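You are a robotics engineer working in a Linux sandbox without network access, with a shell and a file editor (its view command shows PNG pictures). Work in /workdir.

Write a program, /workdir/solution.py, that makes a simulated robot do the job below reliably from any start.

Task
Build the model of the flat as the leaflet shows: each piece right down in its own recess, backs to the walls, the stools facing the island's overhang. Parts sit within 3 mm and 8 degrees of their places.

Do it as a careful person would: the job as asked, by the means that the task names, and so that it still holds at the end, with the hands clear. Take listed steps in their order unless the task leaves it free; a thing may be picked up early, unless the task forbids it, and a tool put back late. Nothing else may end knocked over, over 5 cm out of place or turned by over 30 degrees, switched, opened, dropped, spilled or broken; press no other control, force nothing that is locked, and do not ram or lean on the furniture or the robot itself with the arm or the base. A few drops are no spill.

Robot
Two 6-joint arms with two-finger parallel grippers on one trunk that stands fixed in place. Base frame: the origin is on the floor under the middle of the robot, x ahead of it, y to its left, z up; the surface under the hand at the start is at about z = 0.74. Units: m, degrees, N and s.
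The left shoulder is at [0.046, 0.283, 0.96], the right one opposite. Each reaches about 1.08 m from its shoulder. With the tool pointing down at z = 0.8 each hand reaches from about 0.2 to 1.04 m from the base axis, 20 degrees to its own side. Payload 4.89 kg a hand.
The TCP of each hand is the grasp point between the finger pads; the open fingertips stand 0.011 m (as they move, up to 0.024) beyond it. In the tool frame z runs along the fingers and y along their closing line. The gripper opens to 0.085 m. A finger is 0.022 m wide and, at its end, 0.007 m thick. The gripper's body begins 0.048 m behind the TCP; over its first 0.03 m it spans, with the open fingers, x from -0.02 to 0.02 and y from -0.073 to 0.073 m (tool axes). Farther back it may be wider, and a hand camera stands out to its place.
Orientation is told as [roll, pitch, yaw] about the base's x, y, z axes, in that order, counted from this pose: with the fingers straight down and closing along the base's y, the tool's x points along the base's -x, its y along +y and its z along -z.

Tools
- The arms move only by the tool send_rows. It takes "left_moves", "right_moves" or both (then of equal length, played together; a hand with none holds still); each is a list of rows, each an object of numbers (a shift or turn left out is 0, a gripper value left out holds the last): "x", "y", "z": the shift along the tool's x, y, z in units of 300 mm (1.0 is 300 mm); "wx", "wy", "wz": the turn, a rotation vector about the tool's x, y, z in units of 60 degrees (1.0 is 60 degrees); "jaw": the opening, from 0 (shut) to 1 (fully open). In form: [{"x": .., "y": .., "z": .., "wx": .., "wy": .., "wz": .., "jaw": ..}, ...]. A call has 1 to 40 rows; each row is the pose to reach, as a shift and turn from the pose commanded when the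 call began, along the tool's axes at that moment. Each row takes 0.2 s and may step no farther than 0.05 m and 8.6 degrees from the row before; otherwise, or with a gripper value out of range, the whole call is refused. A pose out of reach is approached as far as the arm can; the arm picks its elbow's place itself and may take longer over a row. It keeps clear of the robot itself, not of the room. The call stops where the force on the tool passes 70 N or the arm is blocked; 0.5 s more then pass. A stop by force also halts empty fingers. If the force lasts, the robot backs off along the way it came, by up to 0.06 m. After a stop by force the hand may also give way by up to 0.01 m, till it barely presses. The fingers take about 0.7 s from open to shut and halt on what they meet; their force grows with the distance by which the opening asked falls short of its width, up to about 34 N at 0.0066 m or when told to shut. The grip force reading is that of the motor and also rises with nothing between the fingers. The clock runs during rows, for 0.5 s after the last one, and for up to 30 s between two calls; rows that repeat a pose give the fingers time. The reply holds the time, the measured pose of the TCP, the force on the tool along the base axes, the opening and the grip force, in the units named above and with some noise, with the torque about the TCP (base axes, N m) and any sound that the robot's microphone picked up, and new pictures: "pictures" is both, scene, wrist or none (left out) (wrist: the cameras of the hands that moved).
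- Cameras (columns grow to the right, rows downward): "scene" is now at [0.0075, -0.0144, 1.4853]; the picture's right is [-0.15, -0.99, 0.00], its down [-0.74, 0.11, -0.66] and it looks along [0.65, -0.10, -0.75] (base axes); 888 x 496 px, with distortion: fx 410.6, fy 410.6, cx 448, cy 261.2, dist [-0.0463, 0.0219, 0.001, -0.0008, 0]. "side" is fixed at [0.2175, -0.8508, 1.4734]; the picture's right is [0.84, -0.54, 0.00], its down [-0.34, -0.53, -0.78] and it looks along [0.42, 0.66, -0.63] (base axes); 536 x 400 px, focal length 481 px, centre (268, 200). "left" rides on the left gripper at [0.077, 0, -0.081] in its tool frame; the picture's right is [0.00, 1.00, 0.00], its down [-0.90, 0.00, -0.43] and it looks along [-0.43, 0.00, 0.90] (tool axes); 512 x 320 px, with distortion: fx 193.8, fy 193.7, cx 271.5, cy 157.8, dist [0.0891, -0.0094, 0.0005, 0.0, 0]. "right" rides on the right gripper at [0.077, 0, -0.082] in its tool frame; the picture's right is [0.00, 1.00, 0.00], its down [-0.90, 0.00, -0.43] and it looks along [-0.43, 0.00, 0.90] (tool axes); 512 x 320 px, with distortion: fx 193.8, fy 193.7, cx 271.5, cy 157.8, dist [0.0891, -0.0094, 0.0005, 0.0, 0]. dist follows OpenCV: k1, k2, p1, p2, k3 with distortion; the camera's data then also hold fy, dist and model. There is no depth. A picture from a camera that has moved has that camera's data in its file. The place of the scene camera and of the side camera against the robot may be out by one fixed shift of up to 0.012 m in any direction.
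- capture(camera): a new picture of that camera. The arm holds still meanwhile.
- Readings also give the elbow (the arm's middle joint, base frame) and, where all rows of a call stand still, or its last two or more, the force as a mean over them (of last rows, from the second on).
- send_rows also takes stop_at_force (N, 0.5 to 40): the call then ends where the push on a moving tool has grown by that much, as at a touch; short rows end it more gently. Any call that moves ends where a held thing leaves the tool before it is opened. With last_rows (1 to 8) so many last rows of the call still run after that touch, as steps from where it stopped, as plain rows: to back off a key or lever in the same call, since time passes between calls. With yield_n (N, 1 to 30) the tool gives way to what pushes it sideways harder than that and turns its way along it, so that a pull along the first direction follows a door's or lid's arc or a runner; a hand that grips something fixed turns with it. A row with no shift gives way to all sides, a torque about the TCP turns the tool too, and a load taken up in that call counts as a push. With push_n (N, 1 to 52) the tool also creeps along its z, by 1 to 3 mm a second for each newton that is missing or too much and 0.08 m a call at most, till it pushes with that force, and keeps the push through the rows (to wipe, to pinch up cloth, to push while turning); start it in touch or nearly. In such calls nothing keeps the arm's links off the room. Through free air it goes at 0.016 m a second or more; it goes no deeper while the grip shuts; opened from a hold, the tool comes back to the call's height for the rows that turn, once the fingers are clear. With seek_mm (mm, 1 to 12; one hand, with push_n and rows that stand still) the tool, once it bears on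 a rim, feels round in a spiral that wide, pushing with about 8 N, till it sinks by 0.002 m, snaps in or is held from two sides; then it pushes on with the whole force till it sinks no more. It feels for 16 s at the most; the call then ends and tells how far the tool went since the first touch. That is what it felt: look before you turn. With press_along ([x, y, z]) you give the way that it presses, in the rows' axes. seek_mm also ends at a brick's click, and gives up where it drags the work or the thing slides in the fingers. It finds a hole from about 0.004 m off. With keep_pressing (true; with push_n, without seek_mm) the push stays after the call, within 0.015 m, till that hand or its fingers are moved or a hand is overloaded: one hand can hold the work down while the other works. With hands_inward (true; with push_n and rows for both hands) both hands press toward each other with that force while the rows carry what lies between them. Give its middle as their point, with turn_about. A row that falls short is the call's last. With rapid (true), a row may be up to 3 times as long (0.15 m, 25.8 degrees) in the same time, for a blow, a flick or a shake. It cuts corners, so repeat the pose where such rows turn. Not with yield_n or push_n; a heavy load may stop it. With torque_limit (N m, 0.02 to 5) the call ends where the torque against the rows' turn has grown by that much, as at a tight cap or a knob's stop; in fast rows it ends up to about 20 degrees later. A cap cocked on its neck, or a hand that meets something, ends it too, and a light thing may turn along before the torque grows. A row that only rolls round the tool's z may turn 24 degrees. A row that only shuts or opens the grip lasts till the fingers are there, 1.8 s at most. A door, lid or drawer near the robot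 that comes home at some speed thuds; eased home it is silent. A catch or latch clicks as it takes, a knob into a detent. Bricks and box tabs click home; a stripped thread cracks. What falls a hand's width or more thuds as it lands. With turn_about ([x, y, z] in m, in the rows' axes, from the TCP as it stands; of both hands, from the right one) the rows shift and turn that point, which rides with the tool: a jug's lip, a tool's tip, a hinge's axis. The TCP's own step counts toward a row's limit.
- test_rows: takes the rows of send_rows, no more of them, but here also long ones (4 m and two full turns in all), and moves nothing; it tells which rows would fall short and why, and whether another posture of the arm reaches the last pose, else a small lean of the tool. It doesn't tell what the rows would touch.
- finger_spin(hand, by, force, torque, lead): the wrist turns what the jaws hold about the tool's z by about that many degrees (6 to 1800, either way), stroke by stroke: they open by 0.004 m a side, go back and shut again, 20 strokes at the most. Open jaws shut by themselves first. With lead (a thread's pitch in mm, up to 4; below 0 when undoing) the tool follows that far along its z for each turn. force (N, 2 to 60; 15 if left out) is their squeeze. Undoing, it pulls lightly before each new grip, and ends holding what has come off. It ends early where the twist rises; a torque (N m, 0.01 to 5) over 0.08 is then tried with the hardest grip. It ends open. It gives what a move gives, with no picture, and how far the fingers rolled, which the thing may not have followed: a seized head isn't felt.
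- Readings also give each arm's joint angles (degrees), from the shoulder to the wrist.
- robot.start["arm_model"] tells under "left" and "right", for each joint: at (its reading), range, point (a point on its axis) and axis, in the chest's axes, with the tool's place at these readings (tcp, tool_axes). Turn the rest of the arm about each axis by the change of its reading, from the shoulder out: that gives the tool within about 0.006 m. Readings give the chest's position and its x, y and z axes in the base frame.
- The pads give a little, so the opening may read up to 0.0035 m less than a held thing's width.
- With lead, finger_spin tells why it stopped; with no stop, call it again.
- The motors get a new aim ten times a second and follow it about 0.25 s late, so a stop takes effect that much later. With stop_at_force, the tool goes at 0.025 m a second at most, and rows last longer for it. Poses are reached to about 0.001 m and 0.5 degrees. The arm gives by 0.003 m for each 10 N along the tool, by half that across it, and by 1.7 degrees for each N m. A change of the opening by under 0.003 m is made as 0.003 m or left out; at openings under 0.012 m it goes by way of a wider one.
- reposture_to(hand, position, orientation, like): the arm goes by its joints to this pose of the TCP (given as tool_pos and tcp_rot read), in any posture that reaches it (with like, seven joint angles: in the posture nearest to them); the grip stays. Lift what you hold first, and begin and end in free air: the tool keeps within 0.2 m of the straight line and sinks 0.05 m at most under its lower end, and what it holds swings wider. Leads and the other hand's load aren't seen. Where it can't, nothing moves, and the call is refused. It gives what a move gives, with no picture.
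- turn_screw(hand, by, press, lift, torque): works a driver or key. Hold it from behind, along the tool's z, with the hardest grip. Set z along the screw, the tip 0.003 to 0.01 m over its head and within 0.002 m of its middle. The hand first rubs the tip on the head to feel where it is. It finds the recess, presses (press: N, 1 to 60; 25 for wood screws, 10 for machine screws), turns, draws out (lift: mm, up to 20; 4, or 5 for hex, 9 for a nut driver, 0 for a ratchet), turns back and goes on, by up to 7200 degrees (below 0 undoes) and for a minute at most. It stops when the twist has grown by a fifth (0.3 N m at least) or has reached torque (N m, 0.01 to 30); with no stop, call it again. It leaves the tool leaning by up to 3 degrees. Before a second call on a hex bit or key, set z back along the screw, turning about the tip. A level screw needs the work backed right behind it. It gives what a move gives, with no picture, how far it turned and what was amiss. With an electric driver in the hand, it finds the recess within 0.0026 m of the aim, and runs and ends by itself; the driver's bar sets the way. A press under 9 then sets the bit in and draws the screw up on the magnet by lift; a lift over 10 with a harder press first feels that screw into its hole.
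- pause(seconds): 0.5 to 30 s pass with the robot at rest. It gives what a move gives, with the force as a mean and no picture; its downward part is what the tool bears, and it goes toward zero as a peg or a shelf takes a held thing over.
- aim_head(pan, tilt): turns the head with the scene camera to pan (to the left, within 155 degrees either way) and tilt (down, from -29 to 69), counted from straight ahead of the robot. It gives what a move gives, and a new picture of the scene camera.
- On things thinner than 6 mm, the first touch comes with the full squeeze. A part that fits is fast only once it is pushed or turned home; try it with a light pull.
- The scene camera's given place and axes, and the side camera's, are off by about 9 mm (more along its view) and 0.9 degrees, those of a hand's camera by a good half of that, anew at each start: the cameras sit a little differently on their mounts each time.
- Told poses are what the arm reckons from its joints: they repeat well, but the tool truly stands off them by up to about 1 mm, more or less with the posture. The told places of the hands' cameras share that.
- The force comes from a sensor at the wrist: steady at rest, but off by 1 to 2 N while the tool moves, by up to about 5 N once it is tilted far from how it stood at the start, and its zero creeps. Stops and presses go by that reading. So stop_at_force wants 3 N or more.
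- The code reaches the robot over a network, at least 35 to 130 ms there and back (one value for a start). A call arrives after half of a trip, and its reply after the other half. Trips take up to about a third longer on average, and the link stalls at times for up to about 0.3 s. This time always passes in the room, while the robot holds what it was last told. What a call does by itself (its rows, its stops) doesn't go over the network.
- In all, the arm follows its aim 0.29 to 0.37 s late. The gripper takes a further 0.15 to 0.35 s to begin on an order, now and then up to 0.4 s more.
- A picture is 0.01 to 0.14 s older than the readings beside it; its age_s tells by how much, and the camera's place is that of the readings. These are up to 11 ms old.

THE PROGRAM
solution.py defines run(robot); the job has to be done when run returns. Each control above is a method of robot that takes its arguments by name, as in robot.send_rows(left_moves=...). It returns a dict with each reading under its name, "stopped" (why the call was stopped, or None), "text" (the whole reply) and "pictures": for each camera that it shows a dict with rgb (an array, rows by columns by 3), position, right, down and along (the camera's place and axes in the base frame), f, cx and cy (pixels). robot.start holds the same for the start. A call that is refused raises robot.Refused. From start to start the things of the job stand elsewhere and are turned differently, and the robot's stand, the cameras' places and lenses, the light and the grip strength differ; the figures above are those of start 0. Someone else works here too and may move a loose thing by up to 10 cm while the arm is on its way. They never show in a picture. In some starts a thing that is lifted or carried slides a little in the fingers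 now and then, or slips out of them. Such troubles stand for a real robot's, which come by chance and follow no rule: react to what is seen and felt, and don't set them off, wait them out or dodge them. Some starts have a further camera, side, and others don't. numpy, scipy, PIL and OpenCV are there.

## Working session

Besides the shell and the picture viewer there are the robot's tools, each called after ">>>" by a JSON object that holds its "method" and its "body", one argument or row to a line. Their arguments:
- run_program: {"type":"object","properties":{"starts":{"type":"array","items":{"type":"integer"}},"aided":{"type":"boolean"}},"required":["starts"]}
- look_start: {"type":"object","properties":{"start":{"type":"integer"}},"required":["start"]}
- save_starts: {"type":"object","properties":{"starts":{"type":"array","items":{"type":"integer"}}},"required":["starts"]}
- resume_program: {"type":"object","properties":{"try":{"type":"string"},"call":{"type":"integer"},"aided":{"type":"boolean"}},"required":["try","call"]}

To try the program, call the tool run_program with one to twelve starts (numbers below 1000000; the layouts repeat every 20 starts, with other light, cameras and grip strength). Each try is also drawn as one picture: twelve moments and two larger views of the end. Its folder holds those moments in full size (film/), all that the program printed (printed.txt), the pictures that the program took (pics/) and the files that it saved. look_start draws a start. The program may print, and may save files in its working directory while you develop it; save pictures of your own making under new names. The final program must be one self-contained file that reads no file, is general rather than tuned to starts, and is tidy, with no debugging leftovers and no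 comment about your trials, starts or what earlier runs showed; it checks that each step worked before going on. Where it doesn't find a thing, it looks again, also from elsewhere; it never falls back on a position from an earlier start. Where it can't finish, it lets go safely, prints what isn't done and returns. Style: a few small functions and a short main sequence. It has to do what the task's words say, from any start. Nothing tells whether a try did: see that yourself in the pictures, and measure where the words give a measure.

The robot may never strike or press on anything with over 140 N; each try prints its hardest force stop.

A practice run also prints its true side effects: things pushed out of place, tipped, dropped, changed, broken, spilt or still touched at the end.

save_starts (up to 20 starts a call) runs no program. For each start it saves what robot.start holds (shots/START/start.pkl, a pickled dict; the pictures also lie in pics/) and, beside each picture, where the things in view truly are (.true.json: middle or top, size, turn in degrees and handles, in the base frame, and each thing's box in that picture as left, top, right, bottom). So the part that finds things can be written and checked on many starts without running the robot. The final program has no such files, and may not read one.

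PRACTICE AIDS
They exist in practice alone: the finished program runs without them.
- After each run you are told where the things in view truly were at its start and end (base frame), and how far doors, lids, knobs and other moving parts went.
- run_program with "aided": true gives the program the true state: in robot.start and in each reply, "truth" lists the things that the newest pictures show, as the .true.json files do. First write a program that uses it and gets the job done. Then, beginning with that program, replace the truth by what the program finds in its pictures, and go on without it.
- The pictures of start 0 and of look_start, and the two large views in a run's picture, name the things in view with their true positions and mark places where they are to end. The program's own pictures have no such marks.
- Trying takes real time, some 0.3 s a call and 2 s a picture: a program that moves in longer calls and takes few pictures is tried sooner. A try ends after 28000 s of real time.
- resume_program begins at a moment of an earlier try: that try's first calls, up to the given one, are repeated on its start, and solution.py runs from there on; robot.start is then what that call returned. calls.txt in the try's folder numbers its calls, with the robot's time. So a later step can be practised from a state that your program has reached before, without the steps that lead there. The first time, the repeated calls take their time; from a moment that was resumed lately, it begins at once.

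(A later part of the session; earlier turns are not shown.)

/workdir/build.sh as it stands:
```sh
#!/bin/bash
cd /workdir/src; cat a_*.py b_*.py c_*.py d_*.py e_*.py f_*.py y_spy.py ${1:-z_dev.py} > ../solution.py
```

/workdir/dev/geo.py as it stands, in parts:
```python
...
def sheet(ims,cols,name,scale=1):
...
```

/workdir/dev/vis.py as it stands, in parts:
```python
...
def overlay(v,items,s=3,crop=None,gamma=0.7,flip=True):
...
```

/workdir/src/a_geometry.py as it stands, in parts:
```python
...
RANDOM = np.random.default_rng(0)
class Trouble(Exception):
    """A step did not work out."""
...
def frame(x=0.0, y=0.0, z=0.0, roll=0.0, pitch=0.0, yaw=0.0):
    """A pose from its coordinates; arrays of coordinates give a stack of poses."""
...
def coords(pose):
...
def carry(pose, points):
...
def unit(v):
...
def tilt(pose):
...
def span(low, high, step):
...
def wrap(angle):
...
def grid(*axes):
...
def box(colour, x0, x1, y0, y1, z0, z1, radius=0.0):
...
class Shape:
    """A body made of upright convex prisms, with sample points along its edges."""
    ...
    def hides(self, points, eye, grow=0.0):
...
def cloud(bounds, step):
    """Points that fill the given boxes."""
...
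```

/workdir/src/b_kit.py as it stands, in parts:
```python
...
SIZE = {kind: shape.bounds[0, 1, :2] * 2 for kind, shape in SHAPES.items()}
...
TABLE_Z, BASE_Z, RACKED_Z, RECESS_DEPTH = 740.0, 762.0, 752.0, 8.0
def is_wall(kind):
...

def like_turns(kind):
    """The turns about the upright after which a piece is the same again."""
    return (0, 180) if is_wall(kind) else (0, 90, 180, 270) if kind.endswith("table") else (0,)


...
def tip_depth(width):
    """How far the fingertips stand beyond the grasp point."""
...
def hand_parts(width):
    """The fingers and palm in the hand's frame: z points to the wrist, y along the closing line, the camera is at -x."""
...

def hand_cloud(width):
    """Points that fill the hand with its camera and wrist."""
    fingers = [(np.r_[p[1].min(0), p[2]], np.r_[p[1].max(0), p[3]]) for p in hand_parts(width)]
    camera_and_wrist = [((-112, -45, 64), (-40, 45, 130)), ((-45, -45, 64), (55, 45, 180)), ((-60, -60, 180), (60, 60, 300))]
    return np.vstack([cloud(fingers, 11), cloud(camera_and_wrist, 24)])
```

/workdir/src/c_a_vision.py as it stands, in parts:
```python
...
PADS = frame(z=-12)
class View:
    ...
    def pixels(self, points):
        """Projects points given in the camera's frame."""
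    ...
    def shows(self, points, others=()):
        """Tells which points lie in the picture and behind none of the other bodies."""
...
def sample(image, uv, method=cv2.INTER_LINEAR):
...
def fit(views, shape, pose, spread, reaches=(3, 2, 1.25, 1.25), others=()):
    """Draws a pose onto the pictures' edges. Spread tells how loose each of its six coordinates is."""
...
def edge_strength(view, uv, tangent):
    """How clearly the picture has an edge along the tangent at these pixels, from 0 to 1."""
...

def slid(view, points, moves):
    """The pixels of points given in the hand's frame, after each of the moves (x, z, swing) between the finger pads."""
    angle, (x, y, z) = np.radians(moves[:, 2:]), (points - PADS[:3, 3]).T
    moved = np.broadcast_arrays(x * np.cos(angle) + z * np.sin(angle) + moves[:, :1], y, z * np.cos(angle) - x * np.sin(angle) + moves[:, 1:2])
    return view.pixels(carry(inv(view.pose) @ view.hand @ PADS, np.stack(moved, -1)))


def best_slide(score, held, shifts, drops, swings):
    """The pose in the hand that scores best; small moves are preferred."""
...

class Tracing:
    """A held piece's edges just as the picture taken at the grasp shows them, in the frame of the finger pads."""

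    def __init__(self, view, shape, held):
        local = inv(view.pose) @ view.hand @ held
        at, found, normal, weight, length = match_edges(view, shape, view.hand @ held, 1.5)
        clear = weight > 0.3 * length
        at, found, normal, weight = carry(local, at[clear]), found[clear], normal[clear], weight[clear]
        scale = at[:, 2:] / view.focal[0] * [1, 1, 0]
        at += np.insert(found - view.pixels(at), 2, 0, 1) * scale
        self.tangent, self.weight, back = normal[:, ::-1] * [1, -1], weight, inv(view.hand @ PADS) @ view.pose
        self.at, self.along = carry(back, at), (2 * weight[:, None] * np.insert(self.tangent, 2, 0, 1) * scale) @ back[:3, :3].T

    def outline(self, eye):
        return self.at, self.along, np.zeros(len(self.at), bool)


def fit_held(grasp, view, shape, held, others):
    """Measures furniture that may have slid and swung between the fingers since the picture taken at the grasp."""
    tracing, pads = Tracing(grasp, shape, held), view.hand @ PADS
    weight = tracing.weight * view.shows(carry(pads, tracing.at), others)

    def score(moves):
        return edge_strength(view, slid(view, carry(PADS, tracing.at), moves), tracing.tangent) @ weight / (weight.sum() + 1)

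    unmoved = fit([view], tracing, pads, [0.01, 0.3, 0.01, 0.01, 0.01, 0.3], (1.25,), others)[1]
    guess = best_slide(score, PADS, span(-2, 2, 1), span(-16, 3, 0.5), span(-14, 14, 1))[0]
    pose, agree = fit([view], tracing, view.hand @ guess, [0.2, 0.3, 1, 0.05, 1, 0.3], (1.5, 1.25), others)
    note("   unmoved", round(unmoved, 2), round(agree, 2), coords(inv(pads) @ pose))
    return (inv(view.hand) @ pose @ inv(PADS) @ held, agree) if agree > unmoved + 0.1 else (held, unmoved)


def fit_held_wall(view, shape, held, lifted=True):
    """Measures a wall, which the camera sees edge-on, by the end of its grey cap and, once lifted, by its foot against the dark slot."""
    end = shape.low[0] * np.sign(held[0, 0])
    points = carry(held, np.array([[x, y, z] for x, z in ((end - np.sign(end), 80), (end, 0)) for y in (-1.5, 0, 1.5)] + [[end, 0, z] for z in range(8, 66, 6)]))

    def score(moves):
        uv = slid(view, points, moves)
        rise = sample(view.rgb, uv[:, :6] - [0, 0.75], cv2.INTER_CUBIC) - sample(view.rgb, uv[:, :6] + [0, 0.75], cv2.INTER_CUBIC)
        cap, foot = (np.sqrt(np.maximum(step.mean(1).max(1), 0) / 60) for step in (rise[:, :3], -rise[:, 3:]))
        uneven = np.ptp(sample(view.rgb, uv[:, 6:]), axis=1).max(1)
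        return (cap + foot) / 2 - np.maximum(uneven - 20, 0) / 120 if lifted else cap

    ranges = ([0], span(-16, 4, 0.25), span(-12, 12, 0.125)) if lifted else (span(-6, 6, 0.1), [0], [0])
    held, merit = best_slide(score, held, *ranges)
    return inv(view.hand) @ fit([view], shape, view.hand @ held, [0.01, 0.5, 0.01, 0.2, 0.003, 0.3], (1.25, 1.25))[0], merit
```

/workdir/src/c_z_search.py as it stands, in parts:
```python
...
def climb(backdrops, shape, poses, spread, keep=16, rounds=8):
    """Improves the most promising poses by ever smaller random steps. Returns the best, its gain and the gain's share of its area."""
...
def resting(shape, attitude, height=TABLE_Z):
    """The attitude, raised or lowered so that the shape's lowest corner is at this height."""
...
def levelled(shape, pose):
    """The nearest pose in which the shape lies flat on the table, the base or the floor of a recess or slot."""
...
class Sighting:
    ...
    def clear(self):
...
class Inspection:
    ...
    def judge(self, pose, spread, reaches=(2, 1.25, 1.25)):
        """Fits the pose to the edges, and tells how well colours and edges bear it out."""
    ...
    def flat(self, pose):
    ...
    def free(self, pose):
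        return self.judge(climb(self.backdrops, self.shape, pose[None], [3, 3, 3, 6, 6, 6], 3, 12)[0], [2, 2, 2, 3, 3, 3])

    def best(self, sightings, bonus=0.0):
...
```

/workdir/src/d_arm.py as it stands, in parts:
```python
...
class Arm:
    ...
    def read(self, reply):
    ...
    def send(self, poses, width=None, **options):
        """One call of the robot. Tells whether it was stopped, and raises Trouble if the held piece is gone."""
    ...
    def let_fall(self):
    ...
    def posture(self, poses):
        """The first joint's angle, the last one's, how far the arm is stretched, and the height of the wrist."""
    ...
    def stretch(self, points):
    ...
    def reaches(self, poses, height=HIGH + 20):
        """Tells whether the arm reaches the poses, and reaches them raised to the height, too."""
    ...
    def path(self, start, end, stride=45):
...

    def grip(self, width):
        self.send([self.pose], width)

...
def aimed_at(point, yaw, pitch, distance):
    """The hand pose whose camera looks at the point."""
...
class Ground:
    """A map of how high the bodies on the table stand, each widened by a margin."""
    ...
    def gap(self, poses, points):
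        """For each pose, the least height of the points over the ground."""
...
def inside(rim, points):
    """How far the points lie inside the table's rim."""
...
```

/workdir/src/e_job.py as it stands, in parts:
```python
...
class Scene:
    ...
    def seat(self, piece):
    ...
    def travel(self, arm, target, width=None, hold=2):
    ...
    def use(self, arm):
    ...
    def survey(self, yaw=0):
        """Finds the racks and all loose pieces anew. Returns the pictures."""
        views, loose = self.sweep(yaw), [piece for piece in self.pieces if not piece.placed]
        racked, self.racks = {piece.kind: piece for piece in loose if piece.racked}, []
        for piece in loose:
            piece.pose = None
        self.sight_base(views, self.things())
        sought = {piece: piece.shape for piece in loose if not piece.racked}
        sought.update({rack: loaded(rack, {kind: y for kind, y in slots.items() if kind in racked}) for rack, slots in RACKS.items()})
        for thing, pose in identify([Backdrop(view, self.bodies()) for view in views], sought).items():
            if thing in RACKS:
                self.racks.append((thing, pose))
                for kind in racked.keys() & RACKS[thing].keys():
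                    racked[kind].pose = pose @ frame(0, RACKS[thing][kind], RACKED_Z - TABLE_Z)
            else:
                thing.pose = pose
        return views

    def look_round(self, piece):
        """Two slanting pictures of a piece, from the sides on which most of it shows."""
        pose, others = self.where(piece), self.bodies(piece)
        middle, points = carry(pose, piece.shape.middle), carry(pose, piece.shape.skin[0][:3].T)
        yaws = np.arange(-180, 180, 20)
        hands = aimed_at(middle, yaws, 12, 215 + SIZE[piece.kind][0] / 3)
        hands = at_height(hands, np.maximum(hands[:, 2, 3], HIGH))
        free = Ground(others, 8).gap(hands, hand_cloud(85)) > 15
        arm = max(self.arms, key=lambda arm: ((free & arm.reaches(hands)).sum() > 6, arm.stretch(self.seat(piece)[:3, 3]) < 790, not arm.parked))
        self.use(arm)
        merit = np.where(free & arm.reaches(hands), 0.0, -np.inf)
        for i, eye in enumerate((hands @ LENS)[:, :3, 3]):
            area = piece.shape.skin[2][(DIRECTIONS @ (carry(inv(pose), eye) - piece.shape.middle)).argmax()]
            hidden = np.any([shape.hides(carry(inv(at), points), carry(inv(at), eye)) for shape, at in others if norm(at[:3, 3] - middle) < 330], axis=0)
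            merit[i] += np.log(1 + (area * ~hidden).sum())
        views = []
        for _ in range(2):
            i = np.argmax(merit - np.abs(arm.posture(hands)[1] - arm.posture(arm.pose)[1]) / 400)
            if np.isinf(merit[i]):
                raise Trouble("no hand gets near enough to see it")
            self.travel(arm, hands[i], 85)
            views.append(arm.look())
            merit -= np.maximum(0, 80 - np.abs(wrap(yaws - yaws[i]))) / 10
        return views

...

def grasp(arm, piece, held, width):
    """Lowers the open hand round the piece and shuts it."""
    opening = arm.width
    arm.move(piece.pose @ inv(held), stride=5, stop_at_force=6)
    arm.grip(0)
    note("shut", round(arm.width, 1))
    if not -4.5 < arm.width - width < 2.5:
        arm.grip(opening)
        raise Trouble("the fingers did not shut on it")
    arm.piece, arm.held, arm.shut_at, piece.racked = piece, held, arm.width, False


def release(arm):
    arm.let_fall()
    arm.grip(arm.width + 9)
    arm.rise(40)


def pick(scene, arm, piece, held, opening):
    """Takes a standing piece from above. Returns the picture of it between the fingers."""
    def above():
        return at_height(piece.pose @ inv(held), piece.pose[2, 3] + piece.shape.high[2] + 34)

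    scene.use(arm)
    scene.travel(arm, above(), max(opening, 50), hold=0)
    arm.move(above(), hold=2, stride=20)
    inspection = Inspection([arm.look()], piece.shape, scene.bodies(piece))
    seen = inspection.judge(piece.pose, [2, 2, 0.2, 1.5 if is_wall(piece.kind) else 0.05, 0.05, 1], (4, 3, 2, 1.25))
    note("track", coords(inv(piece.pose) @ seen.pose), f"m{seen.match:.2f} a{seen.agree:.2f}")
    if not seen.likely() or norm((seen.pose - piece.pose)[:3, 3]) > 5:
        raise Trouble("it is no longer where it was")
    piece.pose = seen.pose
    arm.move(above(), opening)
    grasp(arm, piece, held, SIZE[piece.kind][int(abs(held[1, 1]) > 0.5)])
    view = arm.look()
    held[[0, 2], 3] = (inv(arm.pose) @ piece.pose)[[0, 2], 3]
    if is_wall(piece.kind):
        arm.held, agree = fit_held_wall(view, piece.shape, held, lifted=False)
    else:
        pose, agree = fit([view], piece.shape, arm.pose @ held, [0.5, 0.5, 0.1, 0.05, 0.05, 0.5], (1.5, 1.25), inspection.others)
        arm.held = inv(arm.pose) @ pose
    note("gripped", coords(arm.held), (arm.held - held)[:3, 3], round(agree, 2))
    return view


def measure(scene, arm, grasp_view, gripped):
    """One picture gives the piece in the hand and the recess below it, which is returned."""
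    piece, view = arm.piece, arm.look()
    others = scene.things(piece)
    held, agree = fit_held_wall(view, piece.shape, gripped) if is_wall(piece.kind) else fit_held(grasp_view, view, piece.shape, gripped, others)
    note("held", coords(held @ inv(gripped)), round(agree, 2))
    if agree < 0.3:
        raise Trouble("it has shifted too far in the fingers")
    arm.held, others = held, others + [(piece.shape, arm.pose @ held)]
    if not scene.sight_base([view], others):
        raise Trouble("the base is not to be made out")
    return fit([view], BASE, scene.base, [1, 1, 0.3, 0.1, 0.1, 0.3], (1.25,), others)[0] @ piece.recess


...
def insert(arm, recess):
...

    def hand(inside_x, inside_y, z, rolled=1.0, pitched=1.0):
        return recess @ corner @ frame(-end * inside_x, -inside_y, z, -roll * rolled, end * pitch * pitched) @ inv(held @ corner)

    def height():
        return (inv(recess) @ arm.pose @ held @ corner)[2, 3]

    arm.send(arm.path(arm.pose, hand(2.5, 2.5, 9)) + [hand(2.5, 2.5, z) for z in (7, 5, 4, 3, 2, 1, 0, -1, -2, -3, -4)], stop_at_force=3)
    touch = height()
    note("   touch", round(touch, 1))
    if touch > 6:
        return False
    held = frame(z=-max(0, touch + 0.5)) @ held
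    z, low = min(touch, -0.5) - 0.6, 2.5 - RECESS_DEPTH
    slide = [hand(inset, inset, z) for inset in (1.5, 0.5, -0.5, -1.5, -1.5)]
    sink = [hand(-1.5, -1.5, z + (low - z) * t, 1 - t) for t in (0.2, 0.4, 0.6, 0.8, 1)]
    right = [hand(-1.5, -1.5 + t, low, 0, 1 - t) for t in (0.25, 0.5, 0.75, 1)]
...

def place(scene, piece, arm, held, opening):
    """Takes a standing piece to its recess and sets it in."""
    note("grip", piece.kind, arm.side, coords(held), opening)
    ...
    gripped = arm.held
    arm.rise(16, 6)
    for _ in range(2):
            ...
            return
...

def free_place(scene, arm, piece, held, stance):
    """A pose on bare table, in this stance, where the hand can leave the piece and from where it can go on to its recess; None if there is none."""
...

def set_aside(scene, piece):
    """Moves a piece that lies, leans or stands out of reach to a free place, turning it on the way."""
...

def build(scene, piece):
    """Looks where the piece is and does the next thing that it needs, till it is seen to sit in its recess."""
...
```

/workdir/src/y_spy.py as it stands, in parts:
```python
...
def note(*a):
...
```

View /workdir/view/a.png

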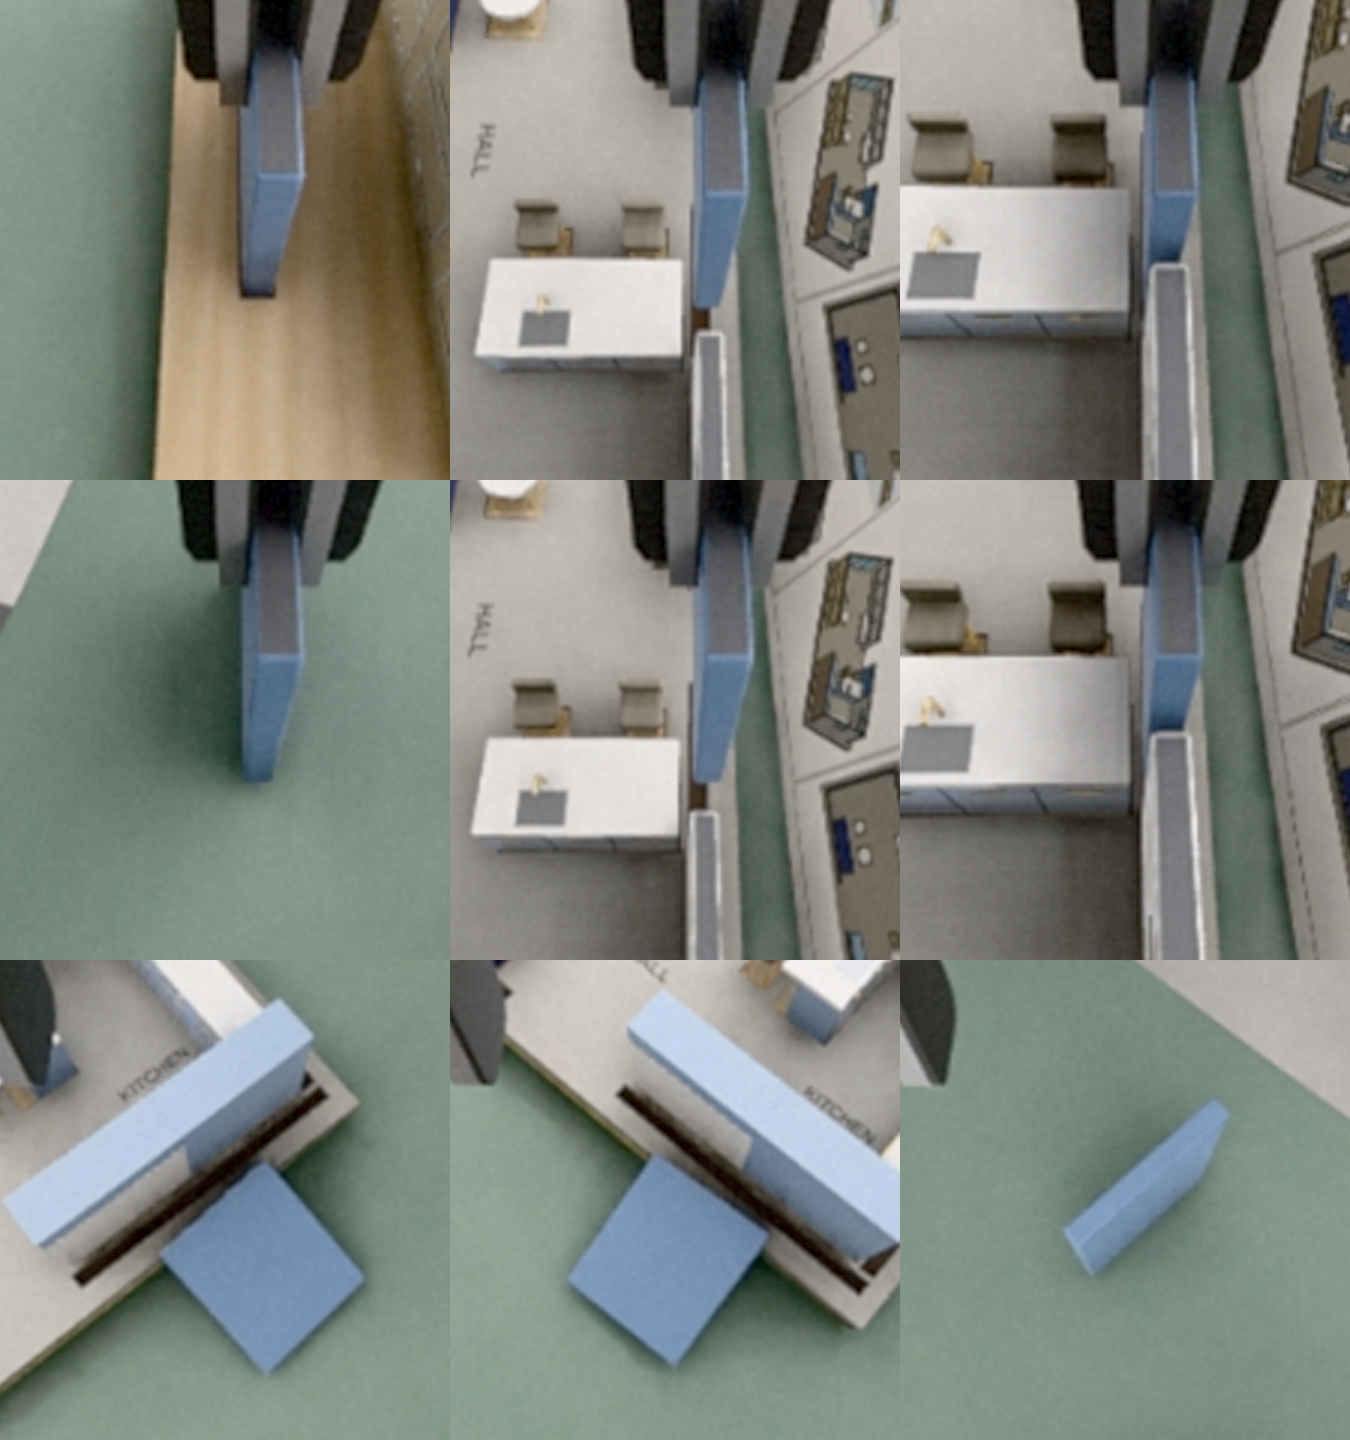

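```bash
cd /workdir; dev/nt 015_start4 530 680 | grep -E "gripped|unmoved"; dev/go <<'E'
L,view,E,B=load('015_start4')
ims=[]
for i in (86,87,88,89,94,95,96,97):
    v=view(i); im=overlay(v,[],4,None,0.7)
    ims.append(im[90*4:210*4,200*4:290*4])
geo.sheet(ims,4,'a')
E
```

```text
p88  537.4 gripped [ -0.3 0.4 -37.5 0. 0. 180. ] [0. 0.4 0. ] 0.74
p89  543.2 unmoved 0.23 0.72 [ 0. 0.1 0.9 0. 0.5 -0. ]
p90  546.2 unmoved 0.24 0.52 [ 0.1 0. 0.7 0. -2.4 -0. ]
p91  557.8 unmoved 0.17 0.7 [ 0. 0. 1.1 -0. 1. -0. ]
p92  560.4 unmoved 0.17 0.59 [ 0.1 0. 0.9 0. -2.4 -0. ]
p96  602.9 gripped [ 0.2 -0.1 -37.7 -0. -0. 180. ] [-0.1 -0.1 -0. ] 0.33
p97  609.8 unmoved 0.7 0.74 [ 0. -0. -0.2 -0. 0.1 -0. ]
p98  612.4 unmoved 0.72 0.7 [ 0. 0. -0.2 0. 0. -0. ]
p99  622.3 unmoved 0.54 0.77 [-0. -0. -0.2 -0. -3.5 0. ]
p100  624.9 unmoved 0.53 0.61 [-0. -0. -0.3 0. -4.2 -0. ]
p104  665.9 gripped [ 0.4 0.5 -37.8 0. 0. 180. ] [0.3 0.5 0. ] 0.79
p105  671.7 unmoved 0.7 0.77 [ 0. 0.1 -0.3 0. 0.4 -0. ]
p106  674.5 unmoved 0.65 0.73 [ 0. 0.2 -0.3 -0. 0.4 -0. ]
```

```bash
cd /workdir; dev/go <<'E'
L,view,E,B=load('015_start4')
ims=[]
for i in (88,89,90,92,96,97,104,105):
    v=view(i); im=overlay(v,[],4,None,0.7)
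    ims.append(im[70*4:190*4,195*4:285*4])
geo.sheet(ims,4,'a')
E
```

```text
(no output)
```

View /workdir/view/a.png

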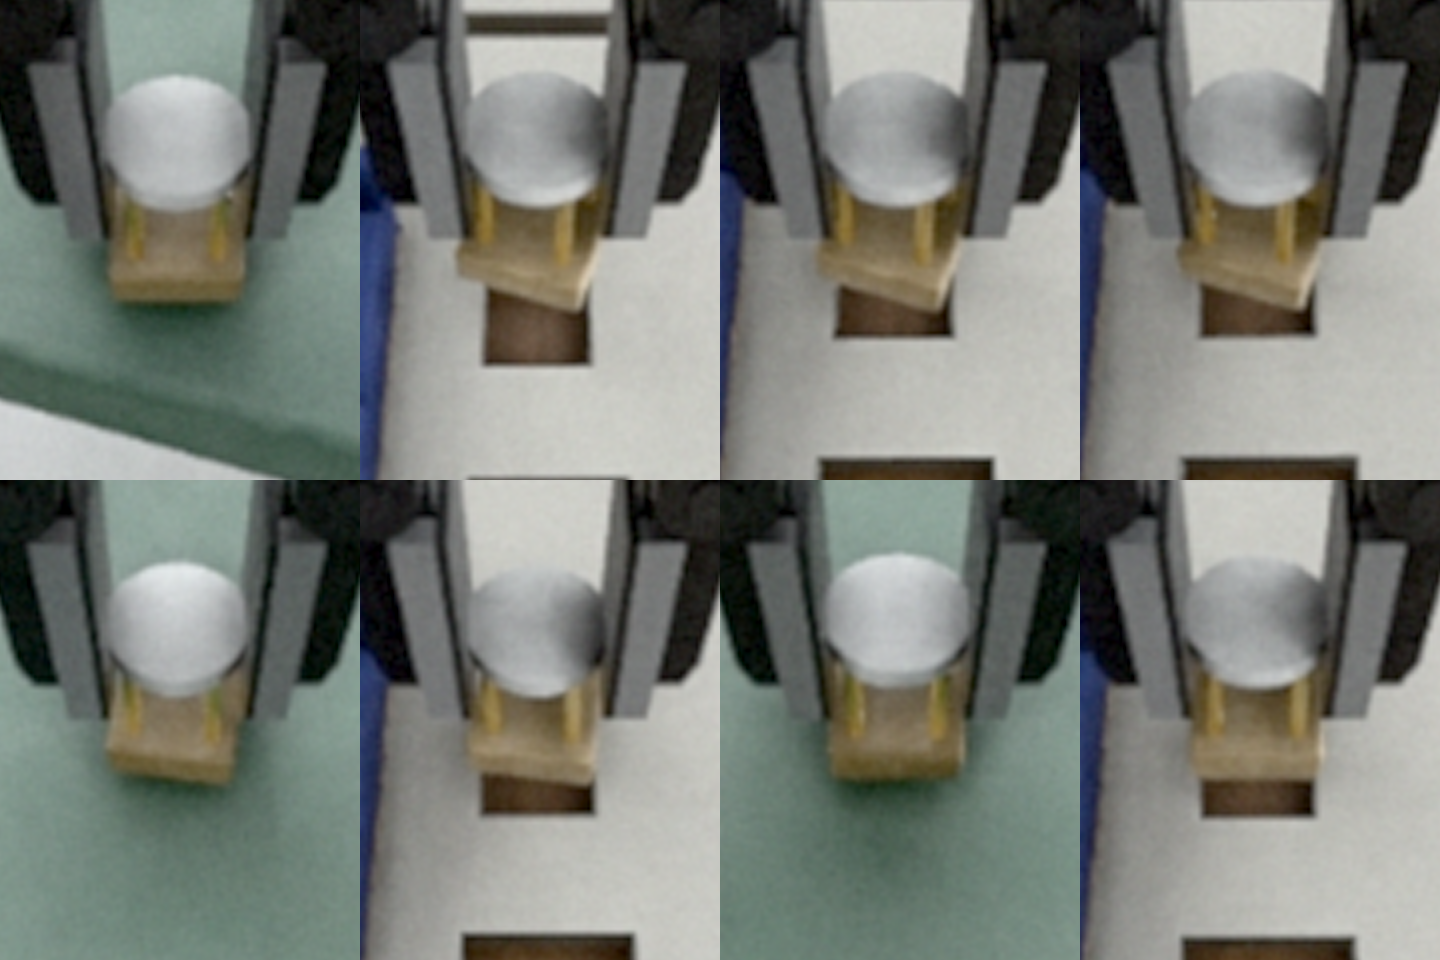

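```bash
cd /workdir; cp -r src src_v15; python - <<'E'
import re
def sub(path, old, new, count=1):
    s=open(path).read(); assert old in s, (path, old[:60]); open(path,'w').write(s.replace(old,new,count))
def between(path, start, end, new):
    s=open(path).read(); i=s.index(start); j=s.index(end,i) if end else len(s); open(path,'w').write(s[:i]+new+s[j:])
K,V,S,A,J='src/b_kit.py','src/c_a_vision.py','src/c_z_search.py','src/d_arm.py','src/e_job.py'
between(K,'def hand_cloud',None,'''CAMERA_AND_WRIST = [box("black", -112, -40, -45, 45, 64, 130), box("black", -45, 55, -45, 45, 64, 180), box("black", -60, 60, -60, 60, 180, 300)]


def hand_cloud(width):
    """Points that fill the hand with its camera and wrist."""
    return np.vstack([cloud(Shape(hand_parts(width), 99).bounds, 11), cloud(Shape(CAMERA_AND_WRIST, 99).bounds, 24)])


''')
sub(K,'''def like_turns(kind):''','''def is_table(kind):
    return kind.endswith("table")


def like_turns(kind):''')
sub(K,'if kind.endswith("table") else (0,)','if is_table(kind) else (0,)')

between(V,'def slid','class Tracing','''def best_slide(view, points, score, moves):
    """Of these moves between the finger pads, the one after which the points' pixels score best; small moves are preferred."""
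    uv = view.pixels(carry(inv(view.pose) @ view.hand @ PADS @ frame(*moves.T), points))
    merit = score(uv) - np.abs(moves) @ [0.02, 0, 0.005, 0, 0.005, 0.002]
    return moves[merit.argmax()], merit.max()


''')
between(V,'def fit_held(','def fit_held_wall','''def fit_held(grasp, view, piece, held, others):
    """Measures furniture that may have slid and swung between the fingers since the grasp. A table, held by its round top, may also have spun."""
    tracing, pads = Tracing(grasp, piece.shape, held), view.hand @ PADS
    weight = tracing.weight * view.shows(carry(pads, tracing.at), others)

    def score(uv):
        return edge_strength(view, uv, tracing.tangent) @ weight / (weight.sum() + 1)

    spin = 3 if is_table(piece.kind) else 0.3
    unmoved = fit([view], tracing, pads, [0.01, 0.3, 0.01, 0.01, 0.01, 0.3], (1.25,), others)[1]
    move = best_slide(view, tracing.at, score, grid(span(-2, 2, 1), [0], span(-16, 3, 0.5), [0], span(-14, 14, 1), [0]))[0]
    if is_table(piece.kind):
        move = best_slide(view, tracing.at, score, move + grid([0], [0], span(-1, 1, 0.5), [0], span(-8, 8, 1), span(-40, 40, 2)))[0]
    pose, agree = fit([view], tracing, pads @ frame(*move), [0.2, 0.3, 1, 0.05, 1, spin], (1.5, 1.25), others)
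    note("   unmoved", round(unmoved, 2), round(agree, 2), coords(inv(pads) @ pose))
    return (inv(view.hand) @ pose @ inv(PADS) @ held, agree) if agree > unmoved + 0.1 else (held, unmoved)


''')
between(V,'def fit_held_wall',None,'''def wall_end(shape, held):
    """Points on the end of a held wall that faces the camera: three on the cap, three on the foot, and some between."""
    end = shape.low[0] * np.sign(held[0, 0])
    return np.array([[x, y, z] for x, z in ((end - np.sign(end), 80), (end, 0)) for y in (-1.5, 0, 1.5)] + [[end, 0, z] for z in range(8, 66, 6)])


def fit_held_wall(view, shape, held, lifted=True):
    """Measures a wall, which the camera sees edge-on, by the end of its grey cap and, once lifted, by its foot against the dark slot."""
    def score(uv):
        rise = sample(view.rgb, uv[:, :6] - [0, 0.75], cv2.INTER_CUBIC) - sample(view.rgb, uv[:, :6] + [0, 0.75], cv2.INTER_CUBIC)
        cap, foot = (np.sqrt(np.maximum(step.mean(1).max(1), 0) / 60) for step in (rise[:, :3], -rise[:, 3:]))
        uneven = np.ptp(sample(view.rgb, uv[:, 6:]), axis=1).max(1)
        return (cap + foot) / 2 - np.maximum(uneven - 20, 0) / 120 if lifted else cap

    moves = grid([0], [0], span(-16, 4, 0.25), [0], span(-12, 12, 0.125), [0]) if lifted else grid(span(-6, 6, 0.1), *[[0]] * 5)
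    move, merit = best_slide(view, carry(inv(PADS) @ held, wall_end(shape, held)), score, moves)
    pose = view.hand @ PADS @ frame(*move) @ inv(PADS) @ held
    return inv(view.hand) @ fit([view], shape, pose, [0.01, 0.5, 0.01, 0.2, 0.003, 0.3], (1.25, 1.25))[0], merit


''')
sub(S,'''        return self.judge(climb(self.backdrops, self.shape, pose[None], [3, 3, 3, 6, 6, 6], 3, 12)[0], [2, 2, 2, 3, 3, 3])
''','''        """Fits all six coordinates. A piece that comes out nearly level and just off a surface is set onto it."""
        seen = self.judge(climb(self.backdrops, self.shape, pose[None], [3, 3, 3, 6, 6, 6], 3, 12)[0], [2, 2, 2, 3, 3, 3])
        level = levelled(self.shape, seen.pose)
        lift = carry(seen.pose - level, self.shape.corners)[:, 2]
        return self.flat(level) if np.ptp(lift) < 3 and abs(lift.mean()) < 6 else seen
''')
sub(A,'''    def grip(self, width):''','''    def back_off(self, by):
        self.move(self.pose @ frame(z=by), stride=15, hold=0)

    def grip(self, width):''')
sub(J,'hands = aimed_at(middle, yaws, 12, 215 + SIZE[piece.kind][0] / 3)','hands = aimed_at(middle, yaws, -14, 225 + SIZE[piece.kind][0] / 4)')
sub(J,'''                raise Trouble("no hand gets near enough to see it")''','''                piece.pose = None
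                raise Trouble("no hand gets near enough to see it")''')
sub(J,'np.maximum(0, 80 - np.abs(wrap(yaws - yaws[i]))) / 10','np.maximum(0, 100 - np.abs(wrap(yaws - yaws[i]))) / 20')
between(J,'def grasp(','def pick(','''def grasp(arm, piece, held, width):
    """Brings the open hand round the piece and shuts it. Where that fails, the hand goes back the way it came."""
    start, opening, target = arm.pose, arm.width, piece.pose @ inv(held)
    arm.send(arm.path(start, target, 5) + [target], stop_at_force=6)
    if norm((arm.pose - target)[:3, 3]) < 3:
        arm.grip(0)
    note("shut", round(arm.width, 1), (arm.pose - target)[:3, 3])
    if not -4.5 < arm.width - width < 2.5:
        arm.grip(opening)
        arm.move(start, stride=10, hold=0)
        raise Trouble("the fingers did not shut on it")
    arm.piece, arm.held, arm.shut_at, piece.racked = piece, held, arm.width, False


def release(arm):
    arm.let_fall()
    arm.grip(arm.width + 9)
    arm.back_off(45)


''')
sub(J,'[2, 2, 0.2, 1.5 if is_wall(piece.kind) else 0.05, 0.05, 1]','[2, 2, 0.2, 1.5 if is_wall(piece.kind) else 0.05, 0.05, 2]')
sub(J,'[0.5, 0.5, 0.1, 0.05, 0.05, 0.5], (1.5, 1.25), inspection.others)','[0.5, 0.5, 0.1, 0.05, 0.05, 4 if is_table(piece.kind) else 0.5], (2, 1.5, 1.25), inspection.others)')
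sub(J,'''    held, agree = fit_held_wall(view, piece.shape, gripped) if is_wall(piece.kind) else fit_held(grasp_view, view, piece.shape, gripped, others)
''','''    if not is_wall(piece.kind):
        held, agree = fit_held(grasp_view, view, piece, gripped, others)
    elif view.shows(carry(arm.pose @ arm.held, wall_end(piece.shape, gripped)[3:6] - [0, 0, 3]), others).all():
        held, agree = fit_held_wall(view, piece.shape, gripped)
    else:
        held, agree = arm.held, 1.0
''')
between(J,'    touch = height()','def place(','''    touch, dip = height(), 0.5 - min(width * np.sin(np.radians(roll)), length * np.sin(np.radians(pitch)))
    note("   touch", round(touch, 1), round(dip, 1))
    if touch > 6:
        return False
    held = frame(z=-max(0, touch - dip)) @ held
    z, low = min(touch, dip) - 0.6, 2.5 - RECESS_DEPTH
    slide = [hand(inset, inset, z) for inset in (1.5, 0.5, -0.5, -1.5, -1.5)]
    sink = [hand(-1.5, -1.5, z + (low - z) * t, 1 - t) for t in (0.2, 0.4, 0.6, 0.8, 1)]
    right = [hand(-1.5, -1.5 + t, low, 0, 1 - t) for t in (0.25, 0.5, 0.75, 1)]
    if arm.send(slide + sink + right, stop_at_force=12):
        note("   jam", round(height(), 1))
        return False
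    arm.send([hand(-0.7, -0.5, low - k, 0, 0) for k in range(1, 9)], stop_at_force=7)
    note("   down", round(height(), 1))
    return height() < 2 - RECESS_DEPTH


''')
between(J,'def free_place(','def build(','''# ---------------------------------------------------------------- setting things right

STANCES = [frame(), frame(roll=90), frame(roll=-90), frame(roll=180), frame(pitch=90), frame(pitch=-90)]


@dataclass
class Grip:
    merit: float
    hand: np.ndarray
    width: float

    def opening(self):
        return min(85, self.width + 12)


def free_place(scene, arm, piece, held, stance):
    """A pose on bare table, in this stance, where the hand can leave the piece and from where it can go on to its recess; None if there is none."""
    shape, others, count = piece.shape, scene.bodies(piece), 3000
    middles = RANDOM.uniform(scene.rim.min(0), scene.rim.max(0), (count, 3))
    goals = frame(*middles.T[:2], 0, 0, 0, RANDOM.uniform(0, 360, count)) @ frame(*-carry(stance, shape.middle)[:2]) @ resting(shape, stance)
    onward = np.any([(np.abs(other.stretch(middles) - 500) < 220) & (other.stretch(scene.seat(piece)[:3, 3]) < 780) for other in scene.arms], axis=0)
    goals = goals[onward & arm.reaches(goals @ inv(held), 1000) & (inside(scene.rim, carry(goals, shape.corners)).min(1) > 50)]
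    goals = goals[Ground(others, 10).gap(goals @ inv(held), hand_cloud(50)) > -2]
    for margin in (90, 70, 50, 35, 20):
        free = goals[(Ground(others, margin).gap(goals, cloud([(shape.low, shape.high)], 25)) > -1) & (inside(scene.rim, carry(goals, shape.corners)).min(1) > margin + 10)]
        if len(free):
            hands, start = free @ inv(held), arm.pose if arm.piece else piece.pose @ inv(held)
            return free[np.argmin(norm((hands - start)[:, :3, 3], axis=1) + np.abs(arm.posture(hands)[1] - arm.posture(start)[1]))]


def set_down(scene, arm, goal):
    """Carries the held piece to the goal, lowers it till it touches and lets go."""
    arm.rise(16, 6)
    scene.travel(arm, goal @ inv(arm.held))
    arm.move(frame(z=14) @ goal @ inv(arm.held), stride=5, hold=0, stop_at_force=6)
    arm.send([frame(z=z) @ goal @ inv(arm.held) for z in span(-8, 12, 1.25)[::-1]], stop_at_force=4)
    note("   set down", coords(arm.pose @ arm.held))
    release(arm)


def grips(piece, situations):
    """Grips on a piece, the best first. In each situation, a pose of the piece with the ground round it, the hand points downward and is clear."""
    shape, poses, count, found = piece.shape, np.array([pose for pose, _ in situations]), 12000, []
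    for axis in np.flatnonzero(shape.high - shape.low < 81):
        width, tips = (shape.high - shape.low)[axis], RANDOM.uniform(shape.low - 3, shape.high + 3, (count, 3))
        tips[:, axis] = shape.middle[axis]
        across = (frame(yaw=90), frame(), frame(roll=90))[axis] @ frame(pitch=RANDOM.uniform(0, 360, count), yaw=RANDOM.choice([0, 180], count))
        hands = frame(*tips.T) @ across @ frame(z=tip_depth(width))
        hands = hands[tilt(poses[:, None] @ hands).max(0) < 70]
        pads = carry(hands, grid([1.3 - width / 2, width / 2 - 1.3], span(-10, 10, 2.5), span(1, 25, 2.5) - tip_depth(width))[:, [1, 0, 2]])
        touch = np.any([((pads >= low) & (pads <= high)).all(2) for low, high in shape.bounds], axis=0)
        area = 6.25 * np.logical_and(*np.split(touch, 2, axis=1)).sum(1)
        merit = np.log(np.clip(area, 1, 250)) - np.square(tilt(poses[:, None] @ hands) / 50).sum(0) - norm(hands[:, :3, 3] - shape.middle, axis=1) / 150
        best = np.argsort(-merit)[area[np.argsort(-merit)] > 25][:2000]
        wide = hand_cloud(min(85, width + 12))
        points = np.vstack([hand_cloud(width + 3), wide, wide[::3] + [0, 0, 20], wide[::3] + [0, 0, 45]])
        best = best[shape.gap(carry(hands[best], points)).min(1) > 1]
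        for pose, ground in situations:
            best = best[ground.gap(pose @ hands[best], points) > 1]
        found += [Grip(merit[i], hands[i], width) for i in best]
    return sorted(found, key=lambda grip: -grip.merit)


def take(scene, arm, piece, grip, opening):
    """Takes a piece in any attitude, coming in along the fingers."""
    scene.travel(arm, piece.pose @ grip.hand @ frame(z=120), opening, hold=0)
    arm.move(piece.pose @ grip.hand @ frame(z=120), stride=15, hold=0)
    arm.move(piece.pose @ grip.hand @ frame(z=45), stride=5, hold=1, stop_at_force=8)
    grasp(arm, piece, inv(grip.hand), grip.width)


def turn_over(scene, piece, stance):
    """Moves a piece to a free place and leaves it in this stance. Tells whether one hand could do that."""
    situations = [(piece.pose, Ground(scene.bodies(piece), 2)), (resting(piece.shape, stance), Ground([], 0))]
    options = [(grip, arm) for grip in grips(piece, situations)[:300] for arm in scene.arms if arm.reaches(piece.pose @ grip.hand @ frame(z=[0, 120]), 950).all()]
    for grip, arm in sorted(options, key=lambda option: 0.3 * option[1].parked - option[0].merit)[:12]:
        goal = free_place(scene, arm, piece, inv(grip.hand), stance)
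        if goal is not None:
            note("turn", piece.kind, arm.side, round(grip.merit, 2), "hand", coords(piece.pose @ grip.hand), "to", coords(goal @ grip.hand), grip.width)
            scene.use(arm)
            take(scene, arm, piece, grip, grip.opening())
            set_down(scene, arm, goal)
            return True
    return False


def meeting(scene, piece, left, right, ground):
    """A pose of the piece, low over the table, at which both hands have these grips and lean apart alike; None if there is none."""
    up, side = unit(left.hand[:3, 2] + right.hand[:3, 2]), unit(left.hand[:3, 2] - right.hand[:3, 2])
    attitude = np.eye(4)
    attitude[:3, :3] = np.cross(side, up), side, up
    poses = frame(*grid(span(440, 680, 30), span(-120, 120, 40), [900]).T) @ attitude @ frame(*-piece.shape.middle)
    points = np.vstack([cloud([(piece.shape.low, piece.shape.high)], 15), carry(left.hand, hand_cloud(85)), carry(right.hand, hand_cloud(85))])
    poses = frame(z=25 - ground.gap(poses, points)) @ poses
    poses = poses[np.all([arm.reaches(poses @ grip.hand @ frame(z=back)) for arm, grip in zip(scene.arms, (left, right)) for back in (0, 120)], axis=0)]
    middles = carry(poses, piece.shape.middle)
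    return poses[np.argmax(np.minimum(inside(scene.rim, middles), 150) - middles[:, 2] - np.abs(middles[:, 1]) / 5)] if len(poses) else None


def hand_over(scene, piece):
    """Stands a fallen wall up: one hand lifts it as it lies, and the other takes it from there by its top. Tells whether there was a way."""
    firsts = grips(piece, [(piece.pose, Ground(scene.bodies(piece), 2))])
    seconds = [grip for grip in grips(piece, [(frame(z=TABLE_Z), Ground([], 0))]) if grip.width < 20 and grip.merit > 3.5]
    firsts, seconds = firsts[::1 + len(firsts) // 150], seconds[::1 + len(seconds) // 150]
    pairs = [(a, b, np.degrees(np.arccos(np.clip(a.hand[:3, 2] @ b.hand[:3, 2], -1, 1)))) for a in firsts for b in seconds]
    pairs = sorted((pair for pair in pairs if 60 < pair[2] < 115), key=lambda pair: (pair[2] / 80) ** 2 - pair[0].merit - pair[1].merit)
    bodies = {grip.width: Shape(hand_parts(grip.opening()) + hand_parts(grip.width) + CAMERA_AND_WRIST, 99) for grip in firsts}
    ground, points = Ground(scene.bodies(piece), 20), np.vstack([hand_cloud(40), hand_cloud(8)])
    for a, b, _ in pairs:
        local = inv(a.hand) @ b.hand
        if bodies[a.width].hides(carry(local, points), carry(local, points + [0, 0, 60]), 10).any():
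            continue
        for giver, taker in (scene.arms, scene.arms[::-1]):
            if not giver.reaches(piece.pose @ a.hand @ frame(z=[0, 120]), 950).all():
                continue
            pose = meeting(scene, piece, *(a, b)[::giver.sign], ground)
            if pose is None:
                continue
            note("hand over", giver.side, round(a.merit, 1), round(b.merit, 1), a.width, coords(piece.pose @ a.hand), coords(pose @ a.hand), coords(pose @ b.hand))
            scene.use(giver)
            take(scene, giver, piece, a, a.opening())
            giver.rise(16, 6)
            scene.travel(giver, pose @ a.hand, hold=0)
            giver.move(pose @ a.hand, stride=8, hold=2)
            piece.pose = giver.pose @ giver.held
            take(scene, taker, piece, b, 40)
            release(giver)
            giver.back_off(60)
            put_down(scene, taker)
            return True
    return False


def set_right(scene, piece):
    """Stands up a piece that lies, leans or is out of reach; failing that, turns it part way, or at least moves it clear of the rest."""
    if turn_over(scene, piece, STANCES[0]) or is_wall(piece.kind) and hand_over(scene, piece):
        return
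    stances = STANCES[1:3] if is_wall(piece.kind) else [STANCES[i] for i in (4, 5, 1, 2)]
    if not any(turn_over(scene, piece, stance) for stance in stances):
        raise Trouble("no grip on it is free")


def put_down(scene, arm):
    """Leaves the held piece on a free place, upright if the grip allows."""
    scene.use(arm)
    for stance in STANCES:
        goal = free_place(scene, arm, arm.piece, arm.held, stance)
        if goal is not None:
            return set_down(scene, arm, goal)
    raise Trouble("there is no room to put it down")


def free_hands(scene):
    """Puts down whatever a hand still holds: on a free place or, failing that, straight below."""
    for arm in scene.arms:
        with suppress(Trouble):
            if arm.piece:
                put_down(scene, arm)
        with suppress(Trouble):
            if arm.piece:
                drop = carry(arm.pose @ arm.held, arm.piece.shape.corners)[:, 2].min() - TABLE_Z + 5
                arm.send(arm.path(arm.pose, frame(z=-drop) @ arm.pose, max(4, drop / 38)), stop_at_force=4)
                release(arm)


''')
sub(J,'set_aside(scene, piece)','set_right(scene, piece)')
E
./build.sh; python -c "import solution"
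```

```text
(no output)
```

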